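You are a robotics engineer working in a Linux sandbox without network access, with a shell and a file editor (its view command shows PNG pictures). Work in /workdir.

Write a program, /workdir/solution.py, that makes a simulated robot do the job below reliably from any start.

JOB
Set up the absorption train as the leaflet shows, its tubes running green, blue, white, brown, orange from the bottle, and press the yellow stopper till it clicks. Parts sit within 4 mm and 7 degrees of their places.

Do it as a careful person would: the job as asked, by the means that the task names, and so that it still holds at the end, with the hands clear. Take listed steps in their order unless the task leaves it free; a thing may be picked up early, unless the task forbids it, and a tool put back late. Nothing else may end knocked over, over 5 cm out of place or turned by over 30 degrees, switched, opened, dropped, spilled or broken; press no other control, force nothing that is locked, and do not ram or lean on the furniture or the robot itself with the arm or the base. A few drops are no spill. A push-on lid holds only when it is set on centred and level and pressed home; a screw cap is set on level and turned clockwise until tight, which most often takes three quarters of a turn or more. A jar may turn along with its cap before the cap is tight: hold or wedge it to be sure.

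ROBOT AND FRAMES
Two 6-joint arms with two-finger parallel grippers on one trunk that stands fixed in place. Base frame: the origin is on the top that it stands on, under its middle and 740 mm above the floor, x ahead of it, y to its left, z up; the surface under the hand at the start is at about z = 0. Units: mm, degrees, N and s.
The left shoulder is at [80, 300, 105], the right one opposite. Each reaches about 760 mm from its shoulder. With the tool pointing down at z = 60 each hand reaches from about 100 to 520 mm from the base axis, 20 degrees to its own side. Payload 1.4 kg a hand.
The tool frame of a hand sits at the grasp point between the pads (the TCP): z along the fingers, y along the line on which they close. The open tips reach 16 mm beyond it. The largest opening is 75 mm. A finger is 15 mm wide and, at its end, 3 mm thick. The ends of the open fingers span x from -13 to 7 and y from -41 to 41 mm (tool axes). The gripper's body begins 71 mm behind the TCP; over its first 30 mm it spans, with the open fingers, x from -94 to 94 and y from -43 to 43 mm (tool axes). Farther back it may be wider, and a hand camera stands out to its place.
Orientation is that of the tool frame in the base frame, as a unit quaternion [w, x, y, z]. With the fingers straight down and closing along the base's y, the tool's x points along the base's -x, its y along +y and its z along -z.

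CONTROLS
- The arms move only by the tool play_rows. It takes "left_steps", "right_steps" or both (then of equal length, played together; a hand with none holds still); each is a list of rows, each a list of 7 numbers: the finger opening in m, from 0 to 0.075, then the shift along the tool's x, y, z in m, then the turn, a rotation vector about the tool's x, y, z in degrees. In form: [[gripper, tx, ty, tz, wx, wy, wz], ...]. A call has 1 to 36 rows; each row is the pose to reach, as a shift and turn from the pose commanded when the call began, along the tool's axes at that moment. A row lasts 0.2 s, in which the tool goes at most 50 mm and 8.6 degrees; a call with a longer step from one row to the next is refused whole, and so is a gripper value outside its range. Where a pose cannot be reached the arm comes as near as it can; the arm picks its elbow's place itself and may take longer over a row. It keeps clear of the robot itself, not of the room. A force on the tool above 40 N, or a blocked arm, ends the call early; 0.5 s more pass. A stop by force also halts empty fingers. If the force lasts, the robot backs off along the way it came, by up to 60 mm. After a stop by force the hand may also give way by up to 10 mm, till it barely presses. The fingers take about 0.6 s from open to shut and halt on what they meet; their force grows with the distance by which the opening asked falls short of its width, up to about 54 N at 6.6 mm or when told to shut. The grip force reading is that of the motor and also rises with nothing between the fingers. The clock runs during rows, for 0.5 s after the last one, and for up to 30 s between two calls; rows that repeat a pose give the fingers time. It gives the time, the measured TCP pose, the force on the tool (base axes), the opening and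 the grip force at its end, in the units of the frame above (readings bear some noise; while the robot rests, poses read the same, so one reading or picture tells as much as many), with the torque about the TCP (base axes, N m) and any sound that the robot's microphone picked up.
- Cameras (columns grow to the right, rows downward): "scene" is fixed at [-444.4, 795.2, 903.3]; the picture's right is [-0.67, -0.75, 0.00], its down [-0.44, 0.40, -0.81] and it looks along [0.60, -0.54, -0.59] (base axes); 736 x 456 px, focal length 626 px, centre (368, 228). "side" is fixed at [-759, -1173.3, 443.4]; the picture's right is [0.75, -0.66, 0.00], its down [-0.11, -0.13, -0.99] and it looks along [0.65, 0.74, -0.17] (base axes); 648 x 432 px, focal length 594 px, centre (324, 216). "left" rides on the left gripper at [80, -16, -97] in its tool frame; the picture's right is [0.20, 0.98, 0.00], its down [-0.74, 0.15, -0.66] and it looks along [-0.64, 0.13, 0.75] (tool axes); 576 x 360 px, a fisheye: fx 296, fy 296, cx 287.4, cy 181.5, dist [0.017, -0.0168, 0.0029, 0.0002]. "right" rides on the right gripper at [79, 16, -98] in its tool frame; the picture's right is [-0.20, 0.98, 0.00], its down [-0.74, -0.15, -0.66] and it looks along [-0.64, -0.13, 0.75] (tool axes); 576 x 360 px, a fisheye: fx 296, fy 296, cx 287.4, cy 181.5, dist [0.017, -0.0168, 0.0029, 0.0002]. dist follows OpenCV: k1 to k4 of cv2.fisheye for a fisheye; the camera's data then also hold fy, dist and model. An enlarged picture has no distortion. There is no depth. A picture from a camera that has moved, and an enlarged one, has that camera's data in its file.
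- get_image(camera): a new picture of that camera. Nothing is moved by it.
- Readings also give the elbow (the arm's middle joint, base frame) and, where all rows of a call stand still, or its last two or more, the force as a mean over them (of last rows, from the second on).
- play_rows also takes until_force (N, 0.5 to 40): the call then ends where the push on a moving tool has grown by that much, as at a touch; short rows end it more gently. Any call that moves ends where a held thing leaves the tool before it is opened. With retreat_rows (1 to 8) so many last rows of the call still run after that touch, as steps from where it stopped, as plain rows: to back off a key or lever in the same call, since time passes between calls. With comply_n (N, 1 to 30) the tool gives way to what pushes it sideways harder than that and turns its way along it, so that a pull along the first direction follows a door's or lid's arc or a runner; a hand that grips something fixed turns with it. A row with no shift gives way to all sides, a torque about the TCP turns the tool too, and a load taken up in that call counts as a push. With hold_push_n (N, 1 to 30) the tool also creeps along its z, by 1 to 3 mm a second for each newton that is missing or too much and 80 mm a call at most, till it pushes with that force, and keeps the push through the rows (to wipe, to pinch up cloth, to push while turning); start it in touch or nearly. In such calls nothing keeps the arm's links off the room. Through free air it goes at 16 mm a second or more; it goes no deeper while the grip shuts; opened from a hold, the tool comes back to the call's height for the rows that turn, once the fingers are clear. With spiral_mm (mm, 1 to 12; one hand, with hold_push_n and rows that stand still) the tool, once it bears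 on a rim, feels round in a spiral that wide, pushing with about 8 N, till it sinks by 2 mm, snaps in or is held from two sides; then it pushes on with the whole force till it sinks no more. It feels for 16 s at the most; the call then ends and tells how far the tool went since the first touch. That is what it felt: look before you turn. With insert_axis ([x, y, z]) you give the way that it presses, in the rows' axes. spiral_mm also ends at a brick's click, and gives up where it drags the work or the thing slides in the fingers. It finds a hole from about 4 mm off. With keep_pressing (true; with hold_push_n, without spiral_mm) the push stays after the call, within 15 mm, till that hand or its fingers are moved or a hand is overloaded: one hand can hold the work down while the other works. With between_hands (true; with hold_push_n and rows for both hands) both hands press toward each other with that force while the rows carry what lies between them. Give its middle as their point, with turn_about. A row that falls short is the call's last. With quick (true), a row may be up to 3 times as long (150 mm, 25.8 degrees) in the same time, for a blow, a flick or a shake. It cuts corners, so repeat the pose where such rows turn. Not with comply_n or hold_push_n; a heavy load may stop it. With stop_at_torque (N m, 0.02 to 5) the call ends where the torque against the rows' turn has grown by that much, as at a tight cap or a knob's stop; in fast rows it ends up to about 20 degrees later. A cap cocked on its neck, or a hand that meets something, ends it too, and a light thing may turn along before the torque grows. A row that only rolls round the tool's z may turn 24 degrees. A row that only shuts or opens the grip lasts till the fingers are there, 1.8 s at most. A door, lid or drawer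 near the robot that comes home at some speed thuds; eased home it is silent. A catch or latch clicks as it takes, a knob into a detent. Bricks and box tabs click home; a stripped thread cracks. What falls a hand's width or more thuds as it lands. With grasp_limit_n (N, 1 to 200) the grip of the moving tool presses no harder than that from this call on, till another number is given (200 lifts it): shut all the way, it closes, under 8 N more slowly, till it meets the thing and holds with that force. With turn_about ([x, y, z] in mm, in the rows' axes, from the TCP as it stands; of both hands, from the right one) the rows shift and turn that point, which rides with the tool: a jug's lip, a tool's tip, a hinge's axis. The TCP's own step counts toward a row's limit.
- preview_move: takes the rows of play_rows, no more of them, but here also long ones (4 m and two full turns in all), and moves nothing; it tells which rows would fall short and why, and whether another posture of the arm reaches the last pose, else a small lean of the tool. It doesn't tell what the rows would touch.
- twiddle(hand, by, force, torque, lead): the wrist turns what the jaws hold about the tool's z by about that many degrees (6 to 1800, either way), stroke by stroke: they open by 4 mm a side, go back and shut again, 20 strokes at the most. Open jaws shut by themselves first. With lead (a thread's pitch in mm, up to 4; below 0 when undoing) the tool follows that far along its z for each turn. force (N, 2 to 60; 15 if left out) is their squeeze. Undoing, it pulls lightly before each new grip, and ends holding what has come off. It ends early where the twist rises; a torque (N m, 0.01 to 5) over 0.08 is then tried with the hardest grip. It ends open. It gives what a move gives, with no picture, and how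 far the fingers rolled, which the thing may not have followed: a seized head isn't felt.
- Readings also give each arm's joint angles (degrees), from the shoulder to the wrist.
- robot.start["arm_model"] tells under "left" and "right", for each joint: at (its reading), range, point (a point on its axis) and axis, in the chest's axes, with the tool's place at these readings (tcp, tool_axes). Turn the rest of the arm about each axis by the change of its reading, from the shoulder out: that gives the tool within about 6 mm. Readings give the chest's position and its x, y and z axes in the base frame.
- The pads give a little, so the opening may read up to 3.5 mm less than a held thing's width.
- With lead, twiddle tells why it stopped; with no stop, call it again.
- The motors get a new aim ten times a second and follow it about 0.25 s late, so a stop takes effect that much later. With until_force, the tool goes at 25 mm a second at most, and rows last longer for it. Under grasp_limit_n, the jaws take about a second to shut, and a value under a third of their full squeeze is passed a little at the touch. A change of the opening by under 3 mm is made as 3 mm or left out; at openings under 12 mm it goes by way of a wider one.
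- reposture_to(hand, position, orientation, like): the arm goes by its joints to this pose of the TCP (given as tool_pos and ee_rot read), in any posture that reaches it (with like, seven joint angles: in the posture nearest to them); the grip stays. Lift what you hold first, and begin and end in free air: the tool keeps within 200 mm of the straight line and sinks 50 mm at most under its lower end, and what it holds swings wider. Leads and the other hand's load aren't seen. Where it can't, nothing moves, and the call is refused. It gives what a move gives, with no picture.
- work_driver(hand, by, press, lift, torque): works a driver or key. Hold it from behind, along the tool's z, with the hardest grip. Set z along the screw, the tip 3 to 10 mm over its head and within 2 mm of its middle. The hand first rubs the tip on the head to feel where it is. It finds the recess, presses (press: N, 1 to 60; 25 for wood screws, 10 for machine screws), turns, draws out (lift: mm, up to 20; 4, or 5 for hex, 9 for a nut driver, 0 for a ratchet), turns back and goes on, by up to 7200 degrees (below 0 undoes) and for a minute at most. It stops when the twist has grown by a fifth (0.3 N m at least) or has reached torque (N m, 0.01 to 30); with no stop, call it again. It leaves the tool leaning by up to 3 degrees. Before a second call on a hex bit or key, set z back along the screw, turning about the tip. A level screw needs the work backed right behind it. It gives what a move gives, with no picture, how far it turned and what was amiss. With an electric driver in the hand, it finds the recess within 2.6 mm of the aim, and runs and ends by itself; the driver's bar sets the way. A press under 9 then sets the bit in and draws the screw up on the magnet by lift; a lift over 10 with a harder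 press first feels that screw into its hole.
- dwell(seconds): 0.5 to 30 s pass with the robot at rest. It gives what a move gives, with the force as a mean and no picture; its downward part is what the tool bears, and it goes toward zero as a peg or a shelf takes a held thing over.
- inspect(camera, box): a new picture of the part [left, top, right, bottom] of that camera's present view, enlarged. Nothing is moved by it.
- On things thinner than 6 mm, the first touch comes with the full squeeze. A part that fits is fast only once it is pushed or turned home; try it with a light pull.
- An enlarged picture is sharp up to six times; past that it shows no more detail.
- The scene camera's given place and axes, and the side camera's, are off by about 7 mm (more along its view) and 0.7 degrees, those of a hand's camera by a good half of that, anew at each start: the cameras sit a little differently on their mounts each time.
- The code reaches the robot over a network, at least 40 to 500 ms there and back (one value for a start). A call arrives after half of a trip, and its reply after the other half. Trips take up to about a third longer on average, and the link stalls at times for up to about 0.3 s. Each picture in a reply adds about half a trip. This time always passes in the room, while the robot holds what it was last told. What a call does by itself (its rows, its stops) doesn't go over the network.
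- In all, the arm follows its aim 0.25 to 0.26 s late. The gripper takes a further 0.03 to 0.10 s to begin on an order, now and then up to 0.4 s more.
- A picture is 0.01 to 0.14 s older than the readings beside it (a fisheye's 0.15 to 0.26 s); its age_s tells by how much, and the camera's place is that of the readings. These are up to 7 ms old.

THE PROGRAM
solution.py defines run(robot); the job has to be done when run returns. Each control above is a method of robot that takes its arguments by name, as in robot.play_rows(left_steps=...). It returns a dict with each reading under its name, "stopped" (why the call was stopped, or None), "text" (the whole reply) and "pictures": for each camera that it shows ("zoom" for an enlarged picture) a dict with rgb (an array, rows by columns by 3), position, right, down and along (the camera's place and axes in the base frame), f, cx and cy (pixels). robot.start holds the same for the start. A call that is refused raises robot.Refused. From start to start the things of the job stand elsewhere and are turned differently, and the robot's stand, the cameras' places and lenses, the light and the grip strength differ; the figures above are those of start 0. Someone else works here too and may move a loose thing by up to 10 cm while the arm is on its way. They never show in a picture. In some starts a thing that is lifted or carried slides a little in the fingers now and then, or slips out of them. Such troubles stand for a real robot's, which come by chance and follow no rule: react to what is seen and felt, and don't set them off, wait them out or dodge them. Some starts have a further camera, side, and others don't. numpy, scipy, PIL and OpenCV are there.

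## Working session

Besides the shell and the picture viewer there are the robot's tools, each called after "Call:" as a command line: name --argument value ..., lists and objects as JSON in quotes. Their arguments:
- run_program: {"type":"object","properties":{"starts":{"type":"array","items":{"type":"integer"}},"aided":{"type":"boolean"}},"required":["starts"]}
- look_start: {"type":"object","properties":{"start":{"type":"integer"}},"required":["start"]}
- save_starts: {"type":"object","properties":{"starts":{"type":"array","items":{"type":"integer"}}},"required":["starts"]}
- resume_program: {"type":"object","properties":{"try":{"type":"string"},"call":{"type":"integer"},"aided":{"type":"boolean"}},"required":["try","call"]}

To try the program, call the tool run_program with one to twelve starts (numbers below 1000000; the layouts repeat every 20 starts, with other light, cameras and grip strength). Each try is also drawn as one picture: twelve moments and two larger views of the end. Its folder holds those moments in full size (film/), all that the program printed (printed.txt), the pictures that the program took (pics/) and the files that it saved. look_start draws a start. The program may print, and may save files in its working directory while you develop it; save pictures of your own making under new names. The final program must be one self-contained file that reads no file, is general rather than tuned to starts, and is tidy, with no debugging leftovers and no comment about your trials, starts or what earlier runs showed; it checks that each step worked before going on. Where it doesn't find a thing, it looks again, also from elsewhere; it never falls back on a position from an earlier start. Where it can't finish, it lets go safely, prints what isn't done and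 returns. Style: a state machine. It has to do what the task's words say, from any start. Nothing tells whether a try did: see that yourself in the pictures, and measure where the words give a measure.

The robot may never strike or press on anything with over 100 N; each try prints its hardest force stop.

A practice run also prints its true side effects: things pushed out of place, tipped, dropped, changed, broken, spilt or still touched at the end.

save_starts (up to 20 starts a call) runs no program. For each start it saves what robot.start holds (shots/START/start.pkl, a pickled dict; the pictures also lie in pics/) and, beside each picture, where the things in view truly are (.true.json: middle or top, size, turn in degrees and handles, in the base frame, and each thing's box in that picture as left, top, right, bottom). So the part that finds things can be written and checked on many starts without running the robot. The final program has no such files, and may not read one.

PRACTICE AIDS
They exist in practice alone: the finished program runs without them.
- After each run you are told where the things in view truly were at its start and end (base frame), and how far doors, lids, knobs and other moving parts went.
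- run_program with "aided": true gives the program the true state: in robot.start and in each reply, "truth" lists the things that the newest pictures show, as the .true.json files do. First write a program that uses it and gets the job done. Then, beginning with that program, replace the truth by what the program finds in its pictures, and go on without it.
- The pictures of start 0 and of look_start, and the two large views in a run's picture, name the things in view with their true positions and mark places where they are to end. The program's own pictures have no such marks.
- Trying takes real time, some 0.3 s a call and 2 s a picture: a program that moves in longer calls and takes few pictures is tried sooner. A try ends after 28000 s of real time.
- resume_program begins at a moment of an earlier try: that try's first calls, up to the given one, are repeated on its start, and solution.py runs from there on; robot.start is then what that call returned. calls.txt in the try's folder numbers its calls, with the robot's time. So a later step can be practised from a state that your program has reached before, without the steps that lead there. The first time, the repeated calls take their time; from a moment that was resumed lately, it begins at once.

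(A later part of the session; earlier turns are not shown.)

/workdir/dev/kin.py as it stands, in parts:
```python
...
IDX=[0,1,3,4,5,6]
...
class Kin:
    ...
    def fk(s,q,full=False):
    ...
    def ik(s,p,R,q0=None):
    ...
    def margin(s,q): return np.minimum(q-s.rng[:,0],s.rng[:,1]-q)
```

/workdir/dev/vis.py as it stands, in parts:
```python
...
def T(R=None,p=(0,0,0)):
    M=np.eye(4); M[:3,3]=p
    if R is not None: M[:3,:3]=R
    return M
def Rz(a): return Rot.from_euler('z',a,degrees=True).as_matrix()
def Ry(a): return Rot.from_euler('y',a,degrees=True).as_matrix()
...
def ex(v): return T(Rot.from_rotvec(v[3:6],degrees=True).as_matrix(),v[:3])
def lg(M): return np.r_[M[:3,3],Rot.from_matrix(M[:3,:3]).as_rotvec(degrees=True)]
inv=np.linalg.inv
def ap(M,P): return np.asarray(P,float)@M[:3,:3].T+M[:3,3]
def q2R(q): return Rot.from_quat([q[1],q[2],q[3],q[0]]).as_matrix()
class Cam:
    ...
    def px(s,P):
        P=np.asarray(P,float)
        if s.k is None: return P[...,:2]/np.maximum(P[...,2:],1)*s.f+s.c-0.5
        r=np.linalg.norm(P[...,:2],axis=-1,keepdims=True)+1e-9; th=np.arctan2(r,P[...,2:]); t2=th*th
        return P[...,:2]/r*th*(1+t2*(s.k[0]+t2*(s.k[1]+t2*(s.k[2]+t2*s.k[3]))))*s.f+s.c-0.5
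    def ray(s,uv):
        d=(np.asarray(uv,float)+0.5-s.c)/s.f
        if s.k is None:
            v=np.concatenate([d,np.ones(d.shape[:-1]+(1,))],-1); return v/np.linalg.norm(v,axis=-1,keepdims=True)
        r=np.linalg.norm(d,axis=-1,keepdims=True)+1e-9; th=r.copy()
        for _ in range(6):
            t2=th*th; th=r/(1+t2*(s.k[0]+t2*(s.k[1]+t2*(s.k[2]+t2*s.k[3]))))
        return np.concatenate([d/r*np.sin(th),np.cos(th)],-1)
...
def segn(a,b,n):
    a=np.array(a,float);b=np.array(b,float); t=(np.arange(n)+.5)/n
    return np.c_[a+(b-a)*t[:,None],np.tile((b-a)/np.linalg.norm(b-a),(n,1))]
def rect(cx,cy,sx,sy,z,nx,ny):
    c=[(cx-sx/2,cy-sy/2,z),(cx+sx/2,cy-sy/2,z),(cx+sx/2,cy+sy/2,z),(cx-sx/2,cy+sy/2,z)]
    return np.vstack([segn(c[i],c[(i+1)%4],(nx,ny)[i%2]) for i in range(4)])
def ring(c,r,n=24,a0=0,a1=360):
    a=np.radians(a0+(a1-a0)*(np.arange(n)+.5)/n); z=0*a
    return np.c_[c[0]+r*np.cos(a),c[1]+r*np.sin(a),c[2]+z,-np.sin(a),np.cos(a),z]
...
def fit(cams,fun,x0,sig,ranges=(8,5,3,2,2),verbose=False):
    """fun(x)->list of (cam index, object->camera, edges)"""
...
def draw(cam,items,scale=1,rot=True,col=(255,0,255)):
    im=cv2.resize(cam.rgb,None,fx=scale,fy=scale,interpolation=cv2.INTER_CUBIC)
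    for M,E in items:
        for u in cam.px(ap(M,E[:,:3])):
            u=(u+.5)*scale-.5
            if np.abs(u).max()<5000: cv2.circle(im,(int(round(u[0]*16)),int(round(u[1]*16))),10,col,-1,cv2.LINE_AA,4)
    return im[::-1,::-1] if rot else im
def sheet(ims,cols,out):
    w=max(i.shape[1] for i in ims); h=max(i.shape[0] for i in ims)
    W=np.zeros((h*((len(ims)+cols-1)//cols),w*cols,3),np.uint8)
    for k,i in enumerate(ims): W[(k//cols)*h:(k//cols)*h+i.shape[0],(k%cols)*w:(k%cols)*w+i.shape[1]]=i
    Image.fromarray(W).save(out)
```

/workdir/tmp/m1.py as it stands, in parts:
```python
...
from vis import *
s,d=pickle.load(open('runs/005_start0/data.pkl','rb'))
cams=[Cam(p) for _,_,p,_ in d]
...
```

View /workdir/tmp/a.png

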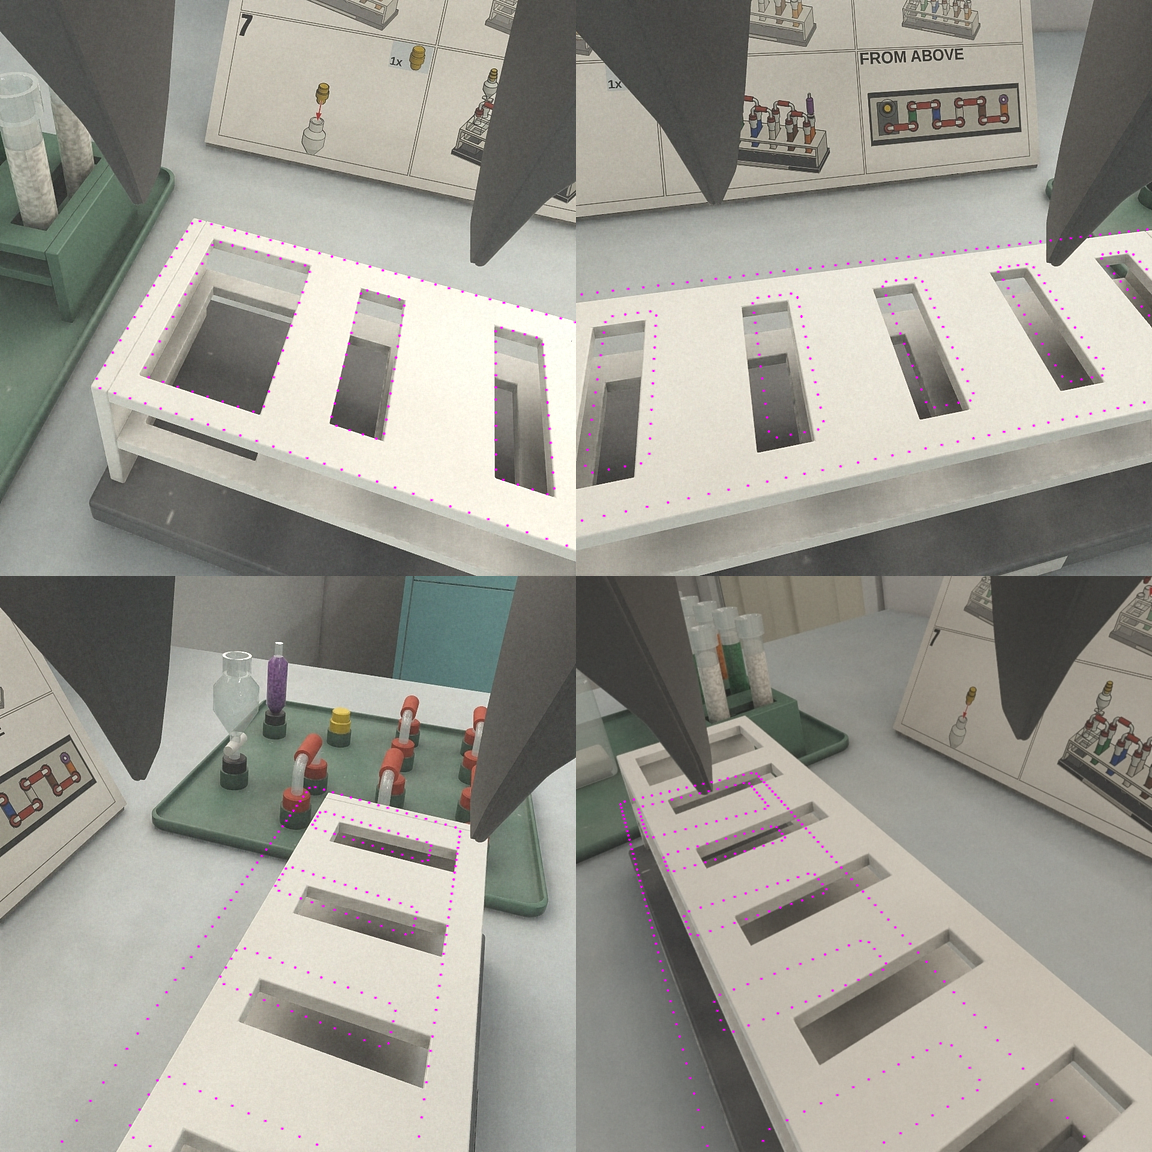

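```bash
cd /workdir; cat >> dev/vis.py <<'EOF'
def edgemaps(cam,pol=True):
    g=cam.img.mean(2); gx=cv2.Sobel(g,cv2.CV_32F,1,0)/8; gy=cv2.Sobel(g,cv2.CV_32F,0,1)/8
    e=cv2.Canny((gx*64).astype(np.int16),(gy*64).astype(np.int16),1.2*64,2.5*64,L2gradient=True)>0
    a=np.arctan2(gy,gx); D=[]
    for k in range(16):
        da=(a-k*np.pi/8+np.pi)%(2*np.pi)-np.pi
        m=e&(np.abs(da)<0.35)
        D.append(cv2.distanceTransform((~m).astype(np.uint8),cv2.DIST_L2,3))
    return np.array(D)
def chamfer(cam,D,Ms,E,tau):
    P=E[:,:3]@Ms[:,:3,:3].transpose(0,2,1)+Ms[:,None,:3,3]; u=cam.px(P)
    t=cam.px(P+0.3*E[:,3:6]@Ms[:,:3,:3].transpose(0,2,1))-u
    k=np.round(np.arctan2(t[...,0],-t[...,1])*8/np.pi).astype(int)%16
    x=np.round(u[...,0]).astype(int); y=np.round(u[...,1]).astype(int)
    ok=(x>=0)&(y>=0)&(x<cam.w)&(y<cam.h)
    d=D[k,np.clip(y,0,cam.h-1),np.clip(x,0,cam.w-1)]
    return np.where(ok,np.maximum(0,1-d/tau),0.1).mean(1)
def exs(V):
    M=np.tile(np.eye(4),(len(V),1,1)); M[:,:3,:3]=Rot.from_rotvec(V[:,3:6],degrees=True).as_matrix(); M[:,:3,3]=V[:,:3]; return M
EOF
cat > tmp/m2.py <<'EOF'
import sys,time; sys.path.insert(0,'dev')
from vis import *
s,d=pickle.load(open('runs/005_start0/data.pkl','rb'))
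cams=[Cam(p) for _,_,p,_ in d]
RK=T(Rz(-92),(319,65,0))
def flip(E): E=E.copy(); E[:,3:6]*=-1; return E
def rack(g,k=1):
    a,b,w,l,u0,L,W,ub,uc=g
    return np.vstack([rect(u0-50+ub,0,a,b,81,4*k,6*k),flip(rect(uc,0,L,W,81,20*k,6*k))]+[rect(u0+50*i,0,w,l,81,2*k,6*k) for i in range(5)])
g=[40.7,62.3,16.5,54.6,-73.4,312,78.6,0,0]
E=rack(g); rs=np.random.default_rng(0)
ims=[];out={}
for i in list(range(12,30,2))+[40,42,44]:
    c=cams[i]; t0=time.time(); D=edgemaps(c)
    sig=np.array([6,6,6,3.5,3.5,3.5]); V=rs.normal(size=(8000,6))*sig; M0=inv(c.T)@RK
    for tau,sh in ((12,.3),(8,.2),(6,.1),(4,.06),(3,.03)):
        sc=chamfer(c,D,exs(V)@M0,E,tau); o=np.argsort(-sc)[:60]; best=V[o[0]]
        V=np.vstack([V[o],np.repeat(V[o],40,0)+rs.normal(size=(2400,6))*sig*sh])
    E2=rack(g,3)
    x=fit([c,cams[i+1]],lambda x:[(0,ex(x)@M0,E2),(1,ex(x)@M0,E2)],best,[10]*6,(5,4,3,2,2),True)
    print(i,sc.max(),best,x,time.time()-t0); out[i]=x
    ims.append(draw(c,[(ex(x)@M0,E2)]))
sheet(ims,3,'tmp/a.png')
ids=list(out)
def fun(x):
    E=rack(x[:9],3)
    return [(i+j,ex(x[9+6*k:15+6*k])@inv(cams[i].T)@RK,E) for k,i in enumerate(ids) for j in(0,1)]
x=fit(cams,fun,np.r_[g,np.concatenate([out[i] for i in ids])],[3]*4+[.01]+[3]*4+[10]*6*len(ids),(4,3,2,2,2),True)
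print(x[:9])
pickle.dump({i:cams[i].T@inv(ex(x[9+6*k:15+6*k])) for k,i in enumerate(ids)},open('tmp/true_cam.pkl','wb'))
EOF
python3 tmp/m2.py
```

```text
inl 0.8854961832061069 rms 0.17653866543557553
12 0.83742636 [ 3.75 -1.19 -0.57  1.99  0.05  3.18] [ 4.09 -0.72 -0.13  2.19 -0.02  3.19] 0.531855583190918
inl 0.8929088277858177 rms 0.1840886874361453
14 0.9110539 [ 7.   -1.25 -1.04  3.53 -0.92  1.36] [ 6.16 -2.2  -1.88  3.14 -0.84  1.62] 0.41401076316833496
inl 0.8194640338504936 rms 0.21628492543502043
16 0.7239362 [ 8.83 -4.03 -4.41  2.93 -2.37  0.41] [ 6.15 -3.8  -5.32  2.88 -1.79  0.59] 0.42255496978759766
inl 0.863697705802969 rms 0.2051328196206156
18 0.87723017 [10.28 -1.47 -3.15  2.51 -0.71  2.55] [ 8.93 -1.43 -2.57  2.55 -0.47  2.72] 0.4249453544616699
inl 0.8764044943820225 rms 0.19508186028212599
20 0.8524826 [ 5.66 -1.8   5.09  1.18  0.7   3.98] [ 9.07 -1.18  3.55  1.2  -0.16  3.75] 0.4074411392211914
inl 0.7916666666666666 rms 0.19610396605106606
22 0.53327674 [10.8  -6.92 -6.49  2.2  -1.42  1.39] [ 9.45 -2.67 -6.98  3.19 -0.93  1.11] 0.4556152820587158
inl 0.7869955156950673 rms 0.2048243028235203
24 0.44689846 [ 2.4  -5.29 -9.5   2.37 -1.16  1.05] [  7.44  -3.4  -11.39   2.85  -1.78  -0.46] 0.4048731327056885
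inl 0.8516228748068007 rms 0.2076660691677884
26 0.7295252 [5.49 0.   4.21 0.69 0.06 3.83] [ 6.01 -0.62  4.06  0.49 -0.08  3.85] 0.4038374423980713
inl 0.8842315369261478 rms 0.18257360635516465
28 0.62200785 [ 8.52 -6.07 -0.72  3.07 -0.94  1.26] [ 8.25 -5.86 -2.31  2.92 -0.88  1.44] 0.4014134407043457
inl 0.8673469387755102 rms 0.2071659078043612
40 0.6876658 [ 1.17 10.14  8.67 -1.25  1.93 -1.27] [ 4.54  5.18  9.59 -2.51  1.46 -2.06] 0.3992171287536621
inl 0.8744884038199181 rms 0.21824032748943575
42 0.736759 [ 3.03  8.47 11.41 -2.22  1.85 -1.96] [ 4.51  6.69 11.59 -2.67  1.45 -2.15] 0.397505521774292
inl 0.9221183800623053 rms 0.2035409445233412
44 0.8722305 [ 3.73 -0.91  5.43 -2.61  3.06 -0.12] [ 5.69  0.9   3.21 -2.23  2.43 -0.18] 0.41790008544921875
inl 0.9585492227979274 rms 0.15463230964727376
[ 41.21  63.37  16.95  55.07 -73.4  310.98  79.76  -0.04  -0.81]
```

View /workdir/tmp/a.png

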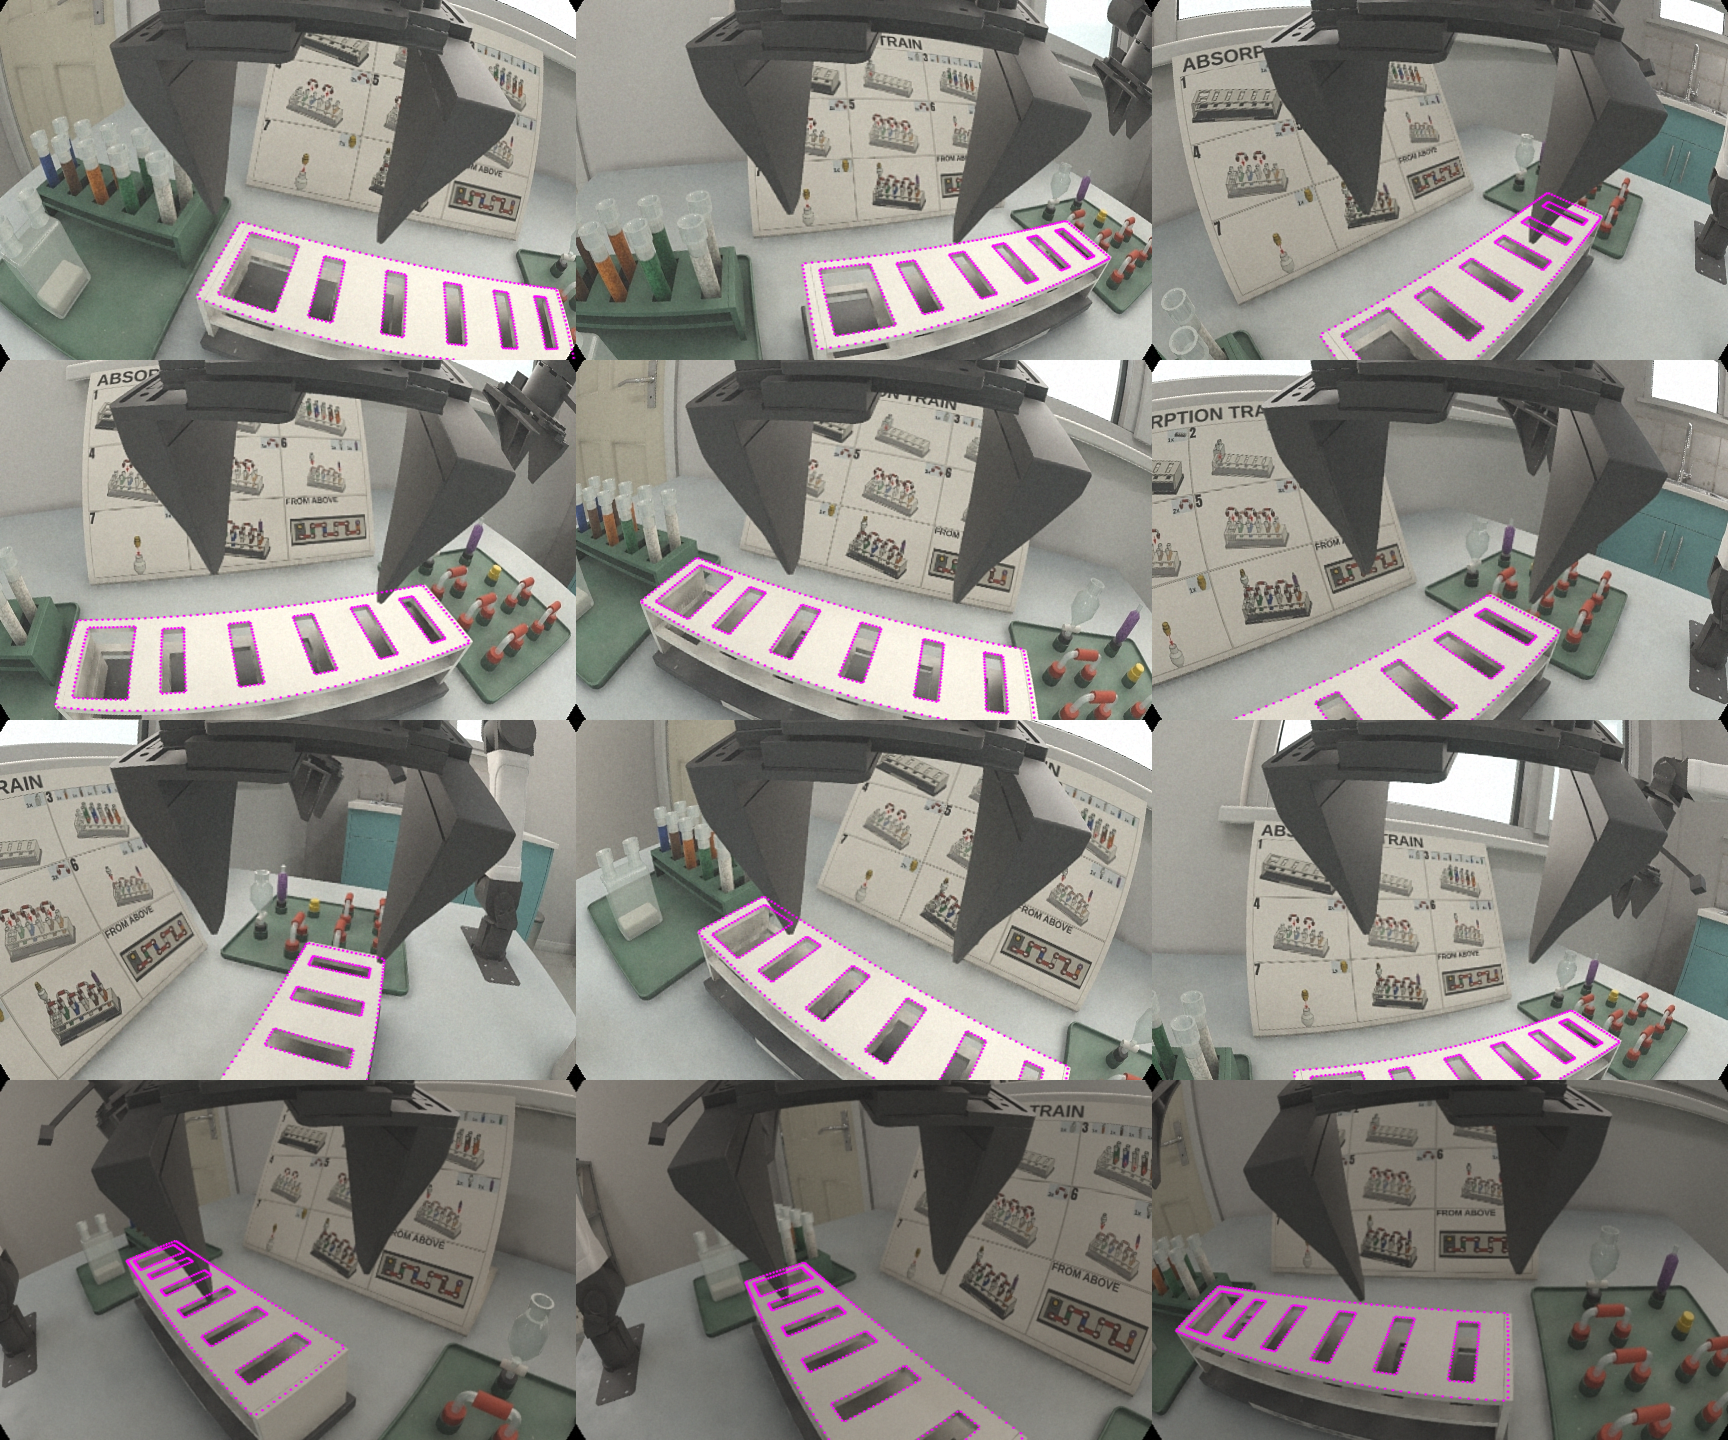

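```bash
cd /workdir; cat > tmp/m3.py <<'EOF'
import sys,time; sys.path.insert(0,'dev')
from vis import *; from kin import *
s,d=pickle.load(open('runs/005_start0/data.pkl','rb'))
tc=pickle.load(open('tmp/true_cam.pkl','rb'))
K=Kin(s,'left'); ids=[i for i in tc if d[i][0]=='left']
rows=[]
for i in ids:
    rd=d[i][1]; q=np.array(rd['left_joint angles'])[IDX]; p,R=K.fk(q); Tr=T(q2R(rd['left_ee_rot']),rd['left_tool_pos']); c=Cam(d[i][2])
    X=inv(Tr)@c.T
    Tt=tc[i]@inv(X)
    print(i,q,'fk-read',lg(inv(Tr)@T(R,p)),'| tcp err base',Tt[:3,3]-Tr[:3,3],Rot.from_matrix(Tt[:3,:3]@Tr[:3,:3].T).as_rotvec(degrees=True))
    rows.append((q,Tr,X,tc[i]))
print(X)
def tau(q):
    p,R,P,A=K.fk(q,True)
    cs=[None,(P[1]+P[2])/2,(P[2]+P[3])/2,P[4],P[5],p-110*R[:,2]]; ms=[0,1.3,1.0,.4,.35,.6]
    return np.array([sum(np.cross(cs[k]-P[j],[0,0,-9.81e-3*ms[k]])@A[j] for k in range(max(j,1),6)) for j in range(6)])
for use in (0,1):
  def f(x,pr=True):
    r=[]
    for q,Tr,X,Tc in rows:
        p,R=K.fk(q); p2,R2=K.fk(q+x[:6]+use*x[15:21]*tau(q))
        M=T(R2,p2)@inv(T(R,p))@Tr@X@ex(x[6:12]); W=T(Rz(x[14]),[x[12],x[13],0])
        r.append(lg(inv(M)@W@Tc)*[1,1,1,3,3,3])
    if not pr: return np.array(r)/[1,1,1,3,3,3]
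    return np.r_[np.concatenate(r)/0.3,x/np.r_[[3]*6,3,3,3,.4,.4,.4,2,2,.4,[1]*6]]
  o=least_squares(f,np.zeros(21)); print(o.x); print(f(o.x,False))
print([tau(r[0]) for r in rows[:3]])
EOF
python3 tmp/m3.py
```

```text
12 [27.   0.3 91.8 78.8 94.7 27.1] fk-read [-0.17  0.16  0.2  -0.04 -0.02 -0.01] | tcp err base [ 2.29 -3.48  4.93] [-1.81 -3.5   2.24]
14 [ 22.1 -12.  103.3  69.   87.4  -7.5] fk-read [ 0.07  0.    0.15 -0.02  0.03 -0.08] | tcp err base [ 2.55 -5.64  8.5 ] [-1.7  -3.13  1.93]
16 [ 25.5  -3.7  93.3  73.6  78.9 -32.6] fk-read [-0.03  0.28  0.1   0.06 -0.03  0.04] | tcp err base [ 2.98 -8.28  7.99] [-1.56 -2.87  2.2 ]
18 [42.8  7.3 84.5 73.3 93.2 12.3] fk-read [-0.16  0.22 -0.36  0.03 -0.08  0.01] | tcp err base [ 1.72 -9.64  5.33] [-2.51 -2.56  2.19]
20 [ 49.4   9.2  82.6  74.5 105.   47.6] fk-read [-0.17  0.03  0.07 -0.04 -0.03 -0.01] | tcp err base [-1.04 -8.59  5.9 ] [-2.93 -2.47  2.09]
22 [ 43.6   5.3  88.4  62.4  83.2 -14.9] fk-read [-0.26  0.18  0.29  0.05 -0.01 -0.03] | tcp err base [  0.06 -12.44   8.48] [-2.3  -2.05  1.89]
24 [ 37.1  11.   81.1  70.4  71.8 -45. ] fk-read [-0.17  0.12  0.13 -0.    0.07 -0.01] | tcp err base [  0.53 -13.56   7.35] [-1.81 -2.11  1.84]
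26 [ 43.6  11.9  78.6  82.4 102.9  62.7] fk-read [ 0.19 -0.41 -0.27  0.12 -0.05 -0.06] | tcp err base [-1.04 -6.03  4.28] [-2.57 -2.98  2.25]
28 [ 29.1 -18.7 102.2  62.   83.9  -8.9] fk-read [-0.4  -0.22  0.12 -0.01 -0.07  0.06] | tcp err base [-0.41 -7.22 12.55] [-2.24 -2.56  1.7 ]
[[  0.2   -0.74  -0.64  79.42]
 [  0.98   0.15   0.13 -16.36]
 [ -0.    -0.66   0.75 -97.84]
 [  0.     0.     0.     1.  ]]
[ 1.3   0.43 -1.02 -2.81  0.45  1.46  3.32  4.39  3.47 -0.04 -0.01 -0.23  9.33  4.48 -1.74  0.    0.    0.    0.    0.    0.  ]
[[ 0.21  0.42 -0.14 -0.15 -0.02 -0.27]
 [-0.28  0.13 -0.19 -0.13 -0.18 -0.02]
 [ 0.18  0.36 -0.17 -0.15  0.18  0.03]
 [ 0.43 -0.26  0.26  0.    0.11 -0.02]
 [ 0.08 -0.31  0.11  0.09  0.13  0.08]
 [-0.2  -0.05 -0.36  0.22 -0.05  0.2 ]
 [ 0.25  0.19  0.63  0.11 -0.13  0.05]
 [-0.11 -0.15  0.36  0.01  0.18 -0.11]
 [-0.52 -0.29 -0.46 -0.   -0.22  0.06]]
[ 1.41 -0.6  -2.33 -2.38  0.45  1.83  3.62  1.7   4.85  0.08  0.15 -0.11  7.68  3.65 -1.43 -0.    0.11  0.21  0.43  0.87 -0.06]
[[ 0.51  0.33 -0.01 -0.01  0.02 -0.23]
 [-0.23  0.06 -0.13  0.06 -0.16 -0.03]
 [ 0.25  0.2  -0.2  -0.05  0.16 -0.06]
 [ 0.19 -0.23  0.33 -0.02  0.09 -0.05]
 [-0.17 -0.38 -0.15 -0.01  0.1   0.07]
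 [-0.29  0.07 -0.3   0.05 -0.06  0.21]
 [ 0.25  0.27  0.06 -0.05 -0.12  0.08]
 [ 0.13 -0.05  0.21 -0.03  0.16 -0.12]
 [-0.61 -0.25  0.25  0.07 -0.19  0.12]]
[array([ 0.  ,  4.68,  4.64,  0.15,  0.08, -0.  ]), array([ 0.  ,  3.24,  4.86,  0.39, -0.01,  0.  ]), array([ 0.  ,  4.3 ,  4.8 ,  0.36, -0.05,  0.  ])]
```

```bash
cd /workdir; cat >> dev/vis.py <<'EOF'
def side(c,eye,z0,r0,z1,r1,n=4):
    """silhouette of an upright cone piece about (c[0],c[1])"""
    d=np.array(eye[:2])-c[:2]; L=np.linalg.norm(d); ph=np.arctan2(d[1],d[0]); k=(r1-r0)/(z1-z0)
    cs=(r0+k*(eye[2]-z0))/L
    a=np.arccos(np.clip(cs,-1,1)); out=[]
    for sg in(1,-1):
        e=np.array([np.cos(ph+sg*a),np.sin(ph+sg*a)])
        A=[*(c[:2]+r0*e),z0];B=[*(c[:2]+r1*e),z1]
        out.append(segn(A,B,n) if sg>0 else segn(B,A,n))
    return np.vstack(out)
def front(c,eye,z,r,n=8,half=75):
    ph=np.degrees(np.arctan2(eye[1]-c[1],eye[0]-c[0])); return ring([c[0],c[1],z],r,n,ph-half,ph+half)
EOF
cat >> tmp/m3.py <<'EOF'
x=o.x
def pred(i):
    rd=d[i][1]; q=np.array(rd['left_joint angles'])[IDX]; p,R=K.fk(q); p2,R2=K.fk(q+x[:6]+x[15:21]*tau(q))
    return inv(T(Rz(x[14]),[x[12],x[13],0]))@T(R2,p2)@inv(T(R,p))@Cam(d[i][2]).T@ex(x[6:12])
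pickle.dump({i:pred(i) for i in range(12)},open('tmp/pred_cam.pkl','wb'))
EOF
python3 tmp/m3.py >/dev/null; cat > tmp/m4.py <<'EOF'
import sys,time; sys.path.insert(0,'dev')
from vis import *
s,d=pickle.load(open('runs/005_start0/data.pkl','rb'))
cams=[Cam(p) for _,_,p,_ in d]; P=pickle.load(open('tmp/pred_cam.pkl','rb'))
pk={1:[(33,224),(87,183),(159,247),(195,200),(294,270),(309,220),(437,302),(428,242)],
    6:[(221,97),(261,81),(299,122),(333,102),(385,151),(413,127),None,None,None,None,(234,299),(297,236)],
    9:[(368,88),(427,89),(413,133),None,None,None,None,None,None,None,(164,218),(274,208)],
    11:[None,(219,87),(190,137),(238,112),(210,179),(264,141),(245,241),(297,181),None,None]}
pk[1]=[None,None]+pk[1]; pk[11]=[None,(219,87),None,(238,112),(190,137),(264,141),(210,179),(297,181),(245,241),(343,237)]
ST=T(Rz(-88),(386,394,0)); BT=T(Rz(-88),(265,389,0))
def pts(g): return np.vstack([ap(ST,[(u,v*g[0]/2,124.5) for u in(-92,-46,0,46,92) for v in(-1,1)]),ap(BT@T(Rz(g[4]),[g[2],g[3],0]),[(0,v*g[0]/2,g[1]) for v in(-1,1)])])
def f(x):
    r=[]
    for k,i in enumerate(pk):
        u=cams[i].px(ap(inv(P[i]@ex(x[5+6*k:11+6*k])),pts(x)))
        r+=[u[j]-(575-np.array(p)) for j,p in enumerate(pk[i]) if p]
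    return np.r_[np.ravel(r),x[5:]/5]
o=least_squares(f,np.r_[37,124,0,0,0,np.zeros(24)]); print(o.x[:5],o.x[5:].reshape(-1,6),np.abs(o.fun).max())
x=o.x
for k,i in enumerate(pk):
    C=P[i]@ex(x[5+6*k:11+6*k]); P[i]=P[i-1]=C
    if i in(1,6): P[i+1]=C
pickle.dump(P,open('tmp/cam2.pkl','wb'))
def back(i,uv,M,z=None):
    C=inv(M)@P[i]; r=cams[i].ray(575-np.array(uv,float))@C[:3,:3].T
    return C[:3,3]+r*((z-C[2,3])/r[...,2:])
def tri(M,*obs):
    A=0;b=0
    for i,uv in obs:
        C=inv(M)@P[i]; r=C[:3,:3]@cams[i].ray(575-np.array(uv,float)); Q=np.eye(3)-np.outer(r,r); A=A+Q; b=b+Q@C[:3,3]
    return np.linalg.solve(A,b)
print('stand corner',tri(ST,(1,(462,541)),(11,(163,455))), tri(ST,(6,(163,217)),(9,(293,184))))
print('hole',tri(ST,(1,(424,497)),(11,(194,418))),tri(ST,(1,(376,486)),(11,(186,386))))
print(back(11,[(194,418),(186,386),(329,396),(163,455),(369,418)],ST,53))
# rectified side views
def rectify(i,M,ax,lim,res=8):
    a=np.arange(lim[0],lim[1],1/res); z=np.arange(lim[3],lim[2],-1/res); A,Z=np.meshgrid(a,z)
    Pw=A[...,None]*np.array(ax)+Z[...,None]*np.array([0,0,1.])
    u=cams[i].px(ap(inv(P[i])@M,Pw)).astype(np.float32)
    im=cv2.remap(cams[i].rgb,u,None,cv2.INTER_CUBIC)
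    for zz in range(int(np.ceil(lim[2]/10))*10,lim[3],10): y=int((lim[3]-zz)*res); cv2.line(im,(0,y),(12,y),(255,0,0),1); cv2.putText(im,str(zz),(14,y+4),0,0.4,(255,0,0),1)
    return im
EOF
python3 tmp/m4.py
```

```text
[ 37.44 125.75   2.53  -1.88   1.71] [[ 3.28 -6.65 -1.88 -1.89 -0.92 -0.26]
 [-0.08 -3.58  5.74 -0.78 -0.45 -0.57]
 [ 6.43  2.34  2.87  0.97 -1.61 -1.04]
 [ 3.51 -3.43  4.19 -0.86 -0.5   0.07]] 2.746358473282328
stand corner [111.25 -41.36  55.21] [-111.56  -40.26   52.1 ]
hole [ 99.67 -29.13  56.27] [ 83.66 -28.68  55.6 ]
[[ 95.49 -26.85  53.  ]
 [ 79.85 -26.71  53.  ]
 [ 94.32  28.32  53.  ]
 [108.74 -40.11  53.  ]
 [107.58  39.66  53.  ]]
```

```bash
cd /workdir; cat > tmp/m5.py <<'EOF'
import sys,time; sys.path.insert(0,'dev')
from vis import *
s,d=pickle.load(open('runs/005_start0/data.pkl','rb'))
cams=[Cam(p) for _,_,p,_ in d]; P=pickle.load(open('tmp/cam2.pkl','rb'))
ST=T(Rz(-88),(386,394,0)); BT=T(Rz(-88),(265,389,0))@T(Rz(1.7),(2.5,-1.9,0))
groups=[(1,2),(6,7),(9,),(11,)]
names='sp ro ri zt zs rl zf  sz sw sl hw hl bz bw bl bsp'.split()
g0=np.array([37.4,10.5,8,124.5,108,8,97, 54,222,80,17,55,124,40,62,37.4])
def fun(x,only=None):
    g=dict(zip(names,x)); n=len(names); out=[]
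    for k,ids in enumerate(groups):
        C=P[ids[0]]@ex(x[n+6*k:n+6*k+6]); it=[]
        E=np.vstack([rect(0,0,g['sw'],g['sl'],g['sz'],30,12)]+[rect(u,0,g['hw'],g['hl'],g['sz'],3,8) for u in(-92,-46,0,46,92)])
        it.append((inv(C)@ST,E))
        for j in range(6):
            v=x[n+24+6*j:n+30+6*j]
            M=(ST@T(None,(-92+46*j,0,54))@ex(v)@T(None,(0,0,-54))) if j<5 else BT@ex(v*[1,1,1,0,0,1])
            eye=(inv(M)@C)[:3,3]; E=[]
            for sg in(-1,1):
                c=np.array([0,sg*(g['sp'] if j<5 else g['bsp'])/2]); zt=g['zt'] if j<5 else g['bz']; zs=zt-g['zt']+g['zs']
                E+=[ring([*c,zt],g['ro'],20),ring([*c,zt],g['ri'],20),side(c,eye,zs,g['ro'],zt,g['ro'],5),front(c,eye,zs,g['ro'])]
                if j<5: E+=[side(c,eye,60,g['rl'],92,g['rl'],8),front(c,eye,g['zf'],g['rl']-.8)]
            it.append((inv(C)@M,np.vstack(E)))
        out+=[(i,M,E) for i in ids for M,E in it]
    return out
x0=np.r_[g0,np.zeros(24+36)]
sig=np.r_[[1,1,1,.01,2,1,2, 1,3,3,1,1,1,1,1,1],[3,3,3,1,1,1]*4,[1,1,.2,1,1,1]*5,[3,3,.01,1,1,2]]
x=fit(cams,fun,x0,sig,(6,5,4,4,3,3,2,2),True)
n=len(names); print({a:round(b,2) for a,b in zip(names,x.tolist())}); print(x[n:].reshape(-1,6))
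it=fun(x)
sheet([draw(cams[i],[(M,E) for c,M,E in it if c==i]) for i in(1,2,7,9,11,6)],3,'tmp/a.png')
pickle.dump(({i:P[ids[0]]@ex(x[n+6*k:n+6*k+6]) for k,ids in enumerate(groups) for i in ids},BT@ex(x[-6:]*[1,1,1,0,0,1])),open('tmp/cam3.pkl','wb'))
EOF
python3 tmp/m5.py
```

```text
inl 0.7577139790716394 rms 0.19909467972330117
{'sp': 37.84, 'ro': 10.41, 'ri': 8.26, 'zt': 124.5, 'zs': 105.69, 'rl': 7.93, 'zf': 96.11, 'sz': 54.09, 'sw': 225.16, 'sl': 80.47, 'hw': 18.3, 'hl': 56.49, 'bz': 123.98, 'bw': 40.0, 'bl': 62.0, 'bsp': 39.69}
[[ 0.04  4.95  3.42  1.28 -0.09  0.23]
 [ 2.6   2.77 -1.66  0.58 -0.57  0.4 ]
 [-3.84 -1.92  0.55 -0.54  0.6   0.73]
 [ 1.09  4.37 -3.47  1.05 -0.36 -0.44]
 [ 0.33  0.78 -0.03 -0.59  0.02  0.11]
 [ 0.69  0.47  0.05 -0.61  0.12  0.16]
 [ 0.22  0.5  -0.01 -0.64  0.13  0.26]
 [-0.05  0.41  0.02 -0.6  -0.1   0.1 ]
 [-0.33  0.5  -0.08 -0.55 -0.15  0.01]
 [-1.58  1.25 -0.    0.    0.    0.58]]
```

View /workdir/tmp/a.png

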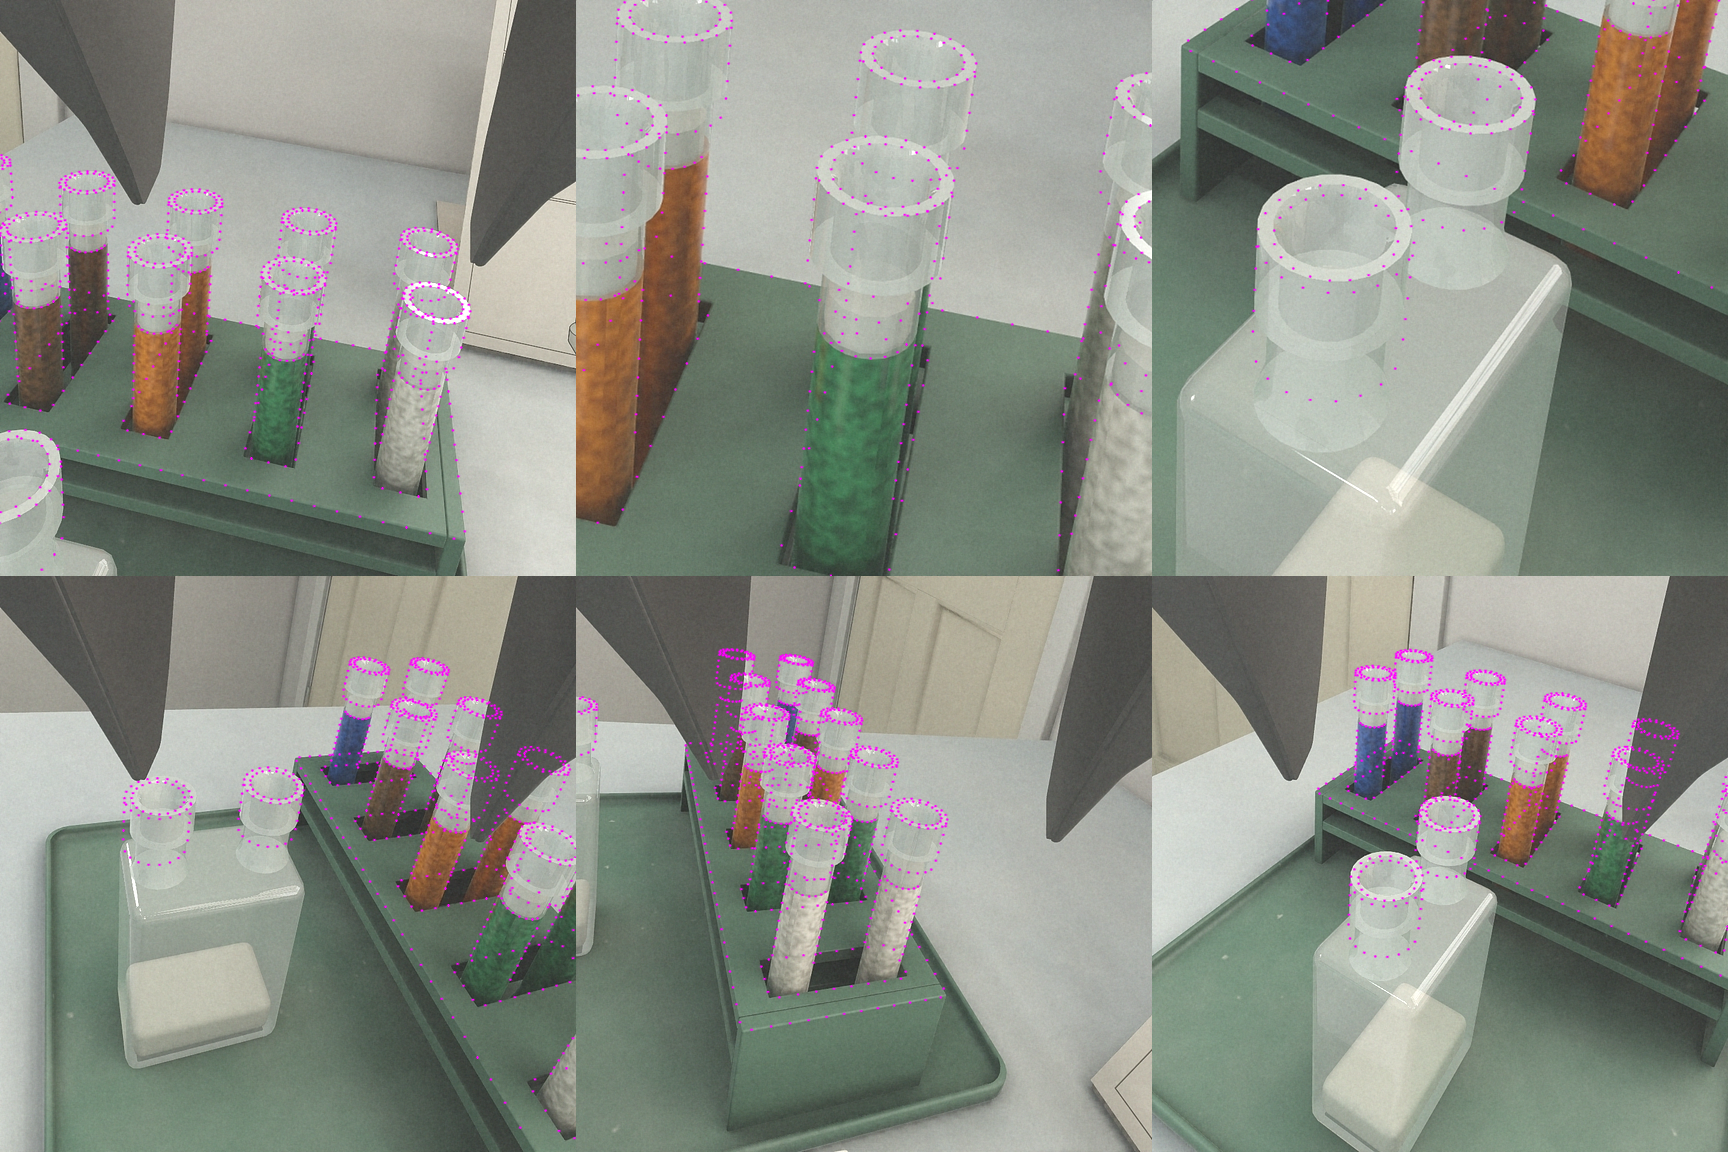

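```bash
cd /workdir
cat > dev/lay.py <<'EOF'
import json,numpy as np
def layouts():
    out=[]
    for i in range(20):
        d=json.load(open(f'/workdir/shots/{i}/pics/000_scene.true.json')); L={'bridges':[]}
        for t in d['things']:
            v=np.array(t['centre'][:2]+[t['yaw']])
            if t['name']=='glass bridge': L['bridges'].append(v)
            else: L[t['name'].replace(' absorption tube','')]=v
        out.append(L)
    return out
EOF
cat > tmp/reach.py <<'EOF'
import sys; sys.path.insert(0,'dev')
from vis import *; from kin import *; from lay import *
st=pickle.load(open('shots/0/start.pkl','rb')); K={s:Kin(st,s) for s in('left','right')}
DOWN=np.diag([-1.,1,-1]); LS=layouts()
def marg(side,p,az,tilt):
    k=K[side]; R=Rz(az)@Ry(-tilt)@DOWN; b=np.array([60,300 if side=='left' else -300]); a=np.degrees(np.arctan2(p[1]-b[1],p[0]-b[0]))
    sg=-1 if side=='left' else 1
    q,e=k.ik(np.array(p,float),R,[sg*a,20,70,50,90,np.clip(sg*(a-az),-100,100)])
    if e>0.5: return -50
    m=k.margin(q); m[2]-=8
    return m.min()
def rk(L,u,v,z): r=L['absorption rack']; return ap(T(Rz(r[2]),(r[0],r[1],0)),[u,v,z]),r[2]+90
def table(name,fn,azs,tilts):
    print(name,'rows az, cols tilt',tilts,' (min margin / #ok layouts)')
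    for az in azs:
        print(f'{az:5d}',end=' ')
        for t in tilts:
            m=np.array([fn(L,az,t) for L in LS]); print(f'{m.min():5.0f}/{(m>2).sum():2d}',end=' ')
        print()
if __name__=='__main__':
  for name,u in(('orange',125),('brown',75),('green',-75)):
    def fn(L,az,t):
        p,y=rk(L,u,-19,208); c=L[name]; s=ap(T(Rz(c[2]),(c[0],c[1],0)),[0,-19,190])
        return min(marg('left',p,az+y,t),marg('left',s,az+c[2]+90,t))
    table(name,fn,(0,-15,-30,-45,-60),(25,30,35,40,45,50))
  for name,u,v in(('b-g',-100,-19),('g-b',-50,19),('b-w',0,-19),('br-o',100,-19)):
    def fn(L,az,t):
        p,y=rk(L,u,v,186); return marg('right',p,az+y,t)
    table(name,fn,(90,75,60,45),(25,30,35,40,45,50,55,60,70))
  def fn(L,az,t):
        p,y=rk(L,-125,19,225); return marg('right',p,az+y,t)
  table('funnel',fn,(90,75,60,45),(40,50,55,60,70,80,90))
  def fn(L,az,t):
        return marg('left',[*L['dropping funnel'][:2],115],az,t)
  table('funnel pick left',fn,(-30,-45,-60),(30,40,50,55,60,70,80,90))
EOF
python3 tmp/reach.py
```

```text
orange rows az, cols tilt (25, 30, 35, 40, 45, 50)  (min margin / #ok layouts)
    0   -50/ 5   -50/ 8   -50/13   -50/16   -50/17   -50/18 
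  -15   -50/12   -50/17   -50/18   -50/19   -50/19     3/20 
  -30   -50/17   -50/19    -5/19    10/20    11/20    11/20 
  -45   -50/14   -50/15    -3/16    -4/16    -6/16    -8/16 
  -60   -50/ 3   -14/ 7   -16/ 7   -19/ 9   -21/ 7   -25/ 6 
brown rows az, cols tilt (25, 30, 35, 40, 45, 50)  (min margin / #ok layouts)
    0   -50/12   -50/17   -50/18   -50/18   -18/18   -15/19 
  -15   -18/18    -7/19    -0/19     5/20    10/20    14/20 
  -30    -2/15     2/19     3/20     4/20     4/20     4/20 
  -45   -10/12   -11/13   -11/13   -12/13   -13/13   -16/14 
  -60   -21/ 1   -24/ 1   -28/ 1   -32/ 1   -36/ 0   -42/ 0 
green rows az, cols tilt (25, 30, 35, 40, 45, 50)  (min margin / #ok layouts)
    0     0/19     1/19     2/20     3/20     3/20     2/20 
  -15     7/20    10/20    13/20    15/20    18/20    20/20 
  -30     9/20    11/20    13/20    15/20    17/20    18/20 
  -45     2/20     2/20     2/20     2/20     1/19     0/19 
  -60    -6/13    -7/13    -9/13   -11/13   -13/13   -16/13 
b-g rows az, cols tilt (25, 30, 35, 40, 45, 50, 55, 60, 70)  (min margin / #ok layouts)
   90   -50/ 3   -50/ 5   -50/13   -50/16   -50/16   -50/19    29/20    44/20    37/20 
   75   -50/ 3   -50/ 8   -50/15   -50/16   -50/17     8/20    37/20    44/20    33/20 
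   60   -50/ 3   -50/ 9   -50/15   -50/16   -50/17   -50/19    35/20    44/20    33/20 
   45   -50/ 3   -50/ 9   -50/14   -50/16   -50/16   -50/18    21/20    40/20    36/20 
g-b rows az, cols tilt (25, 30, 35, 40, 45, 50, 55, 60, 70)  (min margin / #ok layouts)
   90   -50/ 5   -50/11   -50/15   -50/17   -50/19    31/20    45/20    47/20    37/20 
   75   -50/ 6   -50/15   -50/16   -50/18    19/20    40/20    47/20    42/20    31/20 
   60   -50/ 8   -50/15   -50/16   -50/19    21/20    41/20    46/20    40/20    29/20 
   45   -50/ 7   -50/15   -50/16   -50/17   -50/19    35/20    47/20    41/20    30/20 
b-w rows az, cols tilt (25, 30, 35, 40, 45, 50, 55, 60, 70)  (min margin / #ok layouts)
   90   -50/16   -50/19    16/20    30/20    38/20    44/20    44/20    39/20    29/20 
   75   -50/16   -50/19    23/20    35/20    45/20    44/20    39/20    34/20    24/20 
   60   -50/16   -50/19    23/20    35/20    46/20    43/20    38/20    33/20    22/20 
   45   -50/16   -50/19    17/20    31/20    41/20    44/20    39/20    34/20    24/20 
br-o rows az, cols tilt (25, 30, 35, 40, 45, 50, 55, 60, 70)  (min margin / #ok layouts)
   90    12/20    14/20    16/20    17/20    19/20    20/20    20/20    21/20    19/20 
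   75    16/20    19/20    22/20    25/20    29/20    32/20    35/20    34/20    24/20 
   60    18/20    22/20    26/20    30/20    34/20    38/20    34/20    30/20    21/20 
   45    17/20    24/20    28/20    32/20    36/20    37/20    33/20    28/20    20/20 
funnel rows az, cols tilt (40, 50, 55, 60, 70, 80, 90)  (min margin / #ok layouts)
   90   -50/ 3   -50/14   -50/16   -50/18    32/20    41/20    32/20 
   75   -50/ 4   -50/15   -50/16   -50/19    42/20    37/20    27/20 
   60   -50/ 4   -50/15   -50/16   -50/19    41/20    36/20    27/20 
   45   -50/ 3   -50/15   -50/16   -50/17    31/20    39/20    29/20 
funnel pick left rows az, cols tilt (30, 40, 50, 55, 60, 70, 80, 90)  (min margin / #ok layouts)
  -30   -50/ 2   -50/ 5   -50/10   -50/17   -50/19    34/20    45/20    27/20 
  -45   -50/ 2   -50/ 6   -50/17   -50/19    23/20    50/20    44/20    26/20 
  -60   -50/ 2   -50/ 6   -50/17   -50/19    33/20    53/20    45/20    26/20 
```

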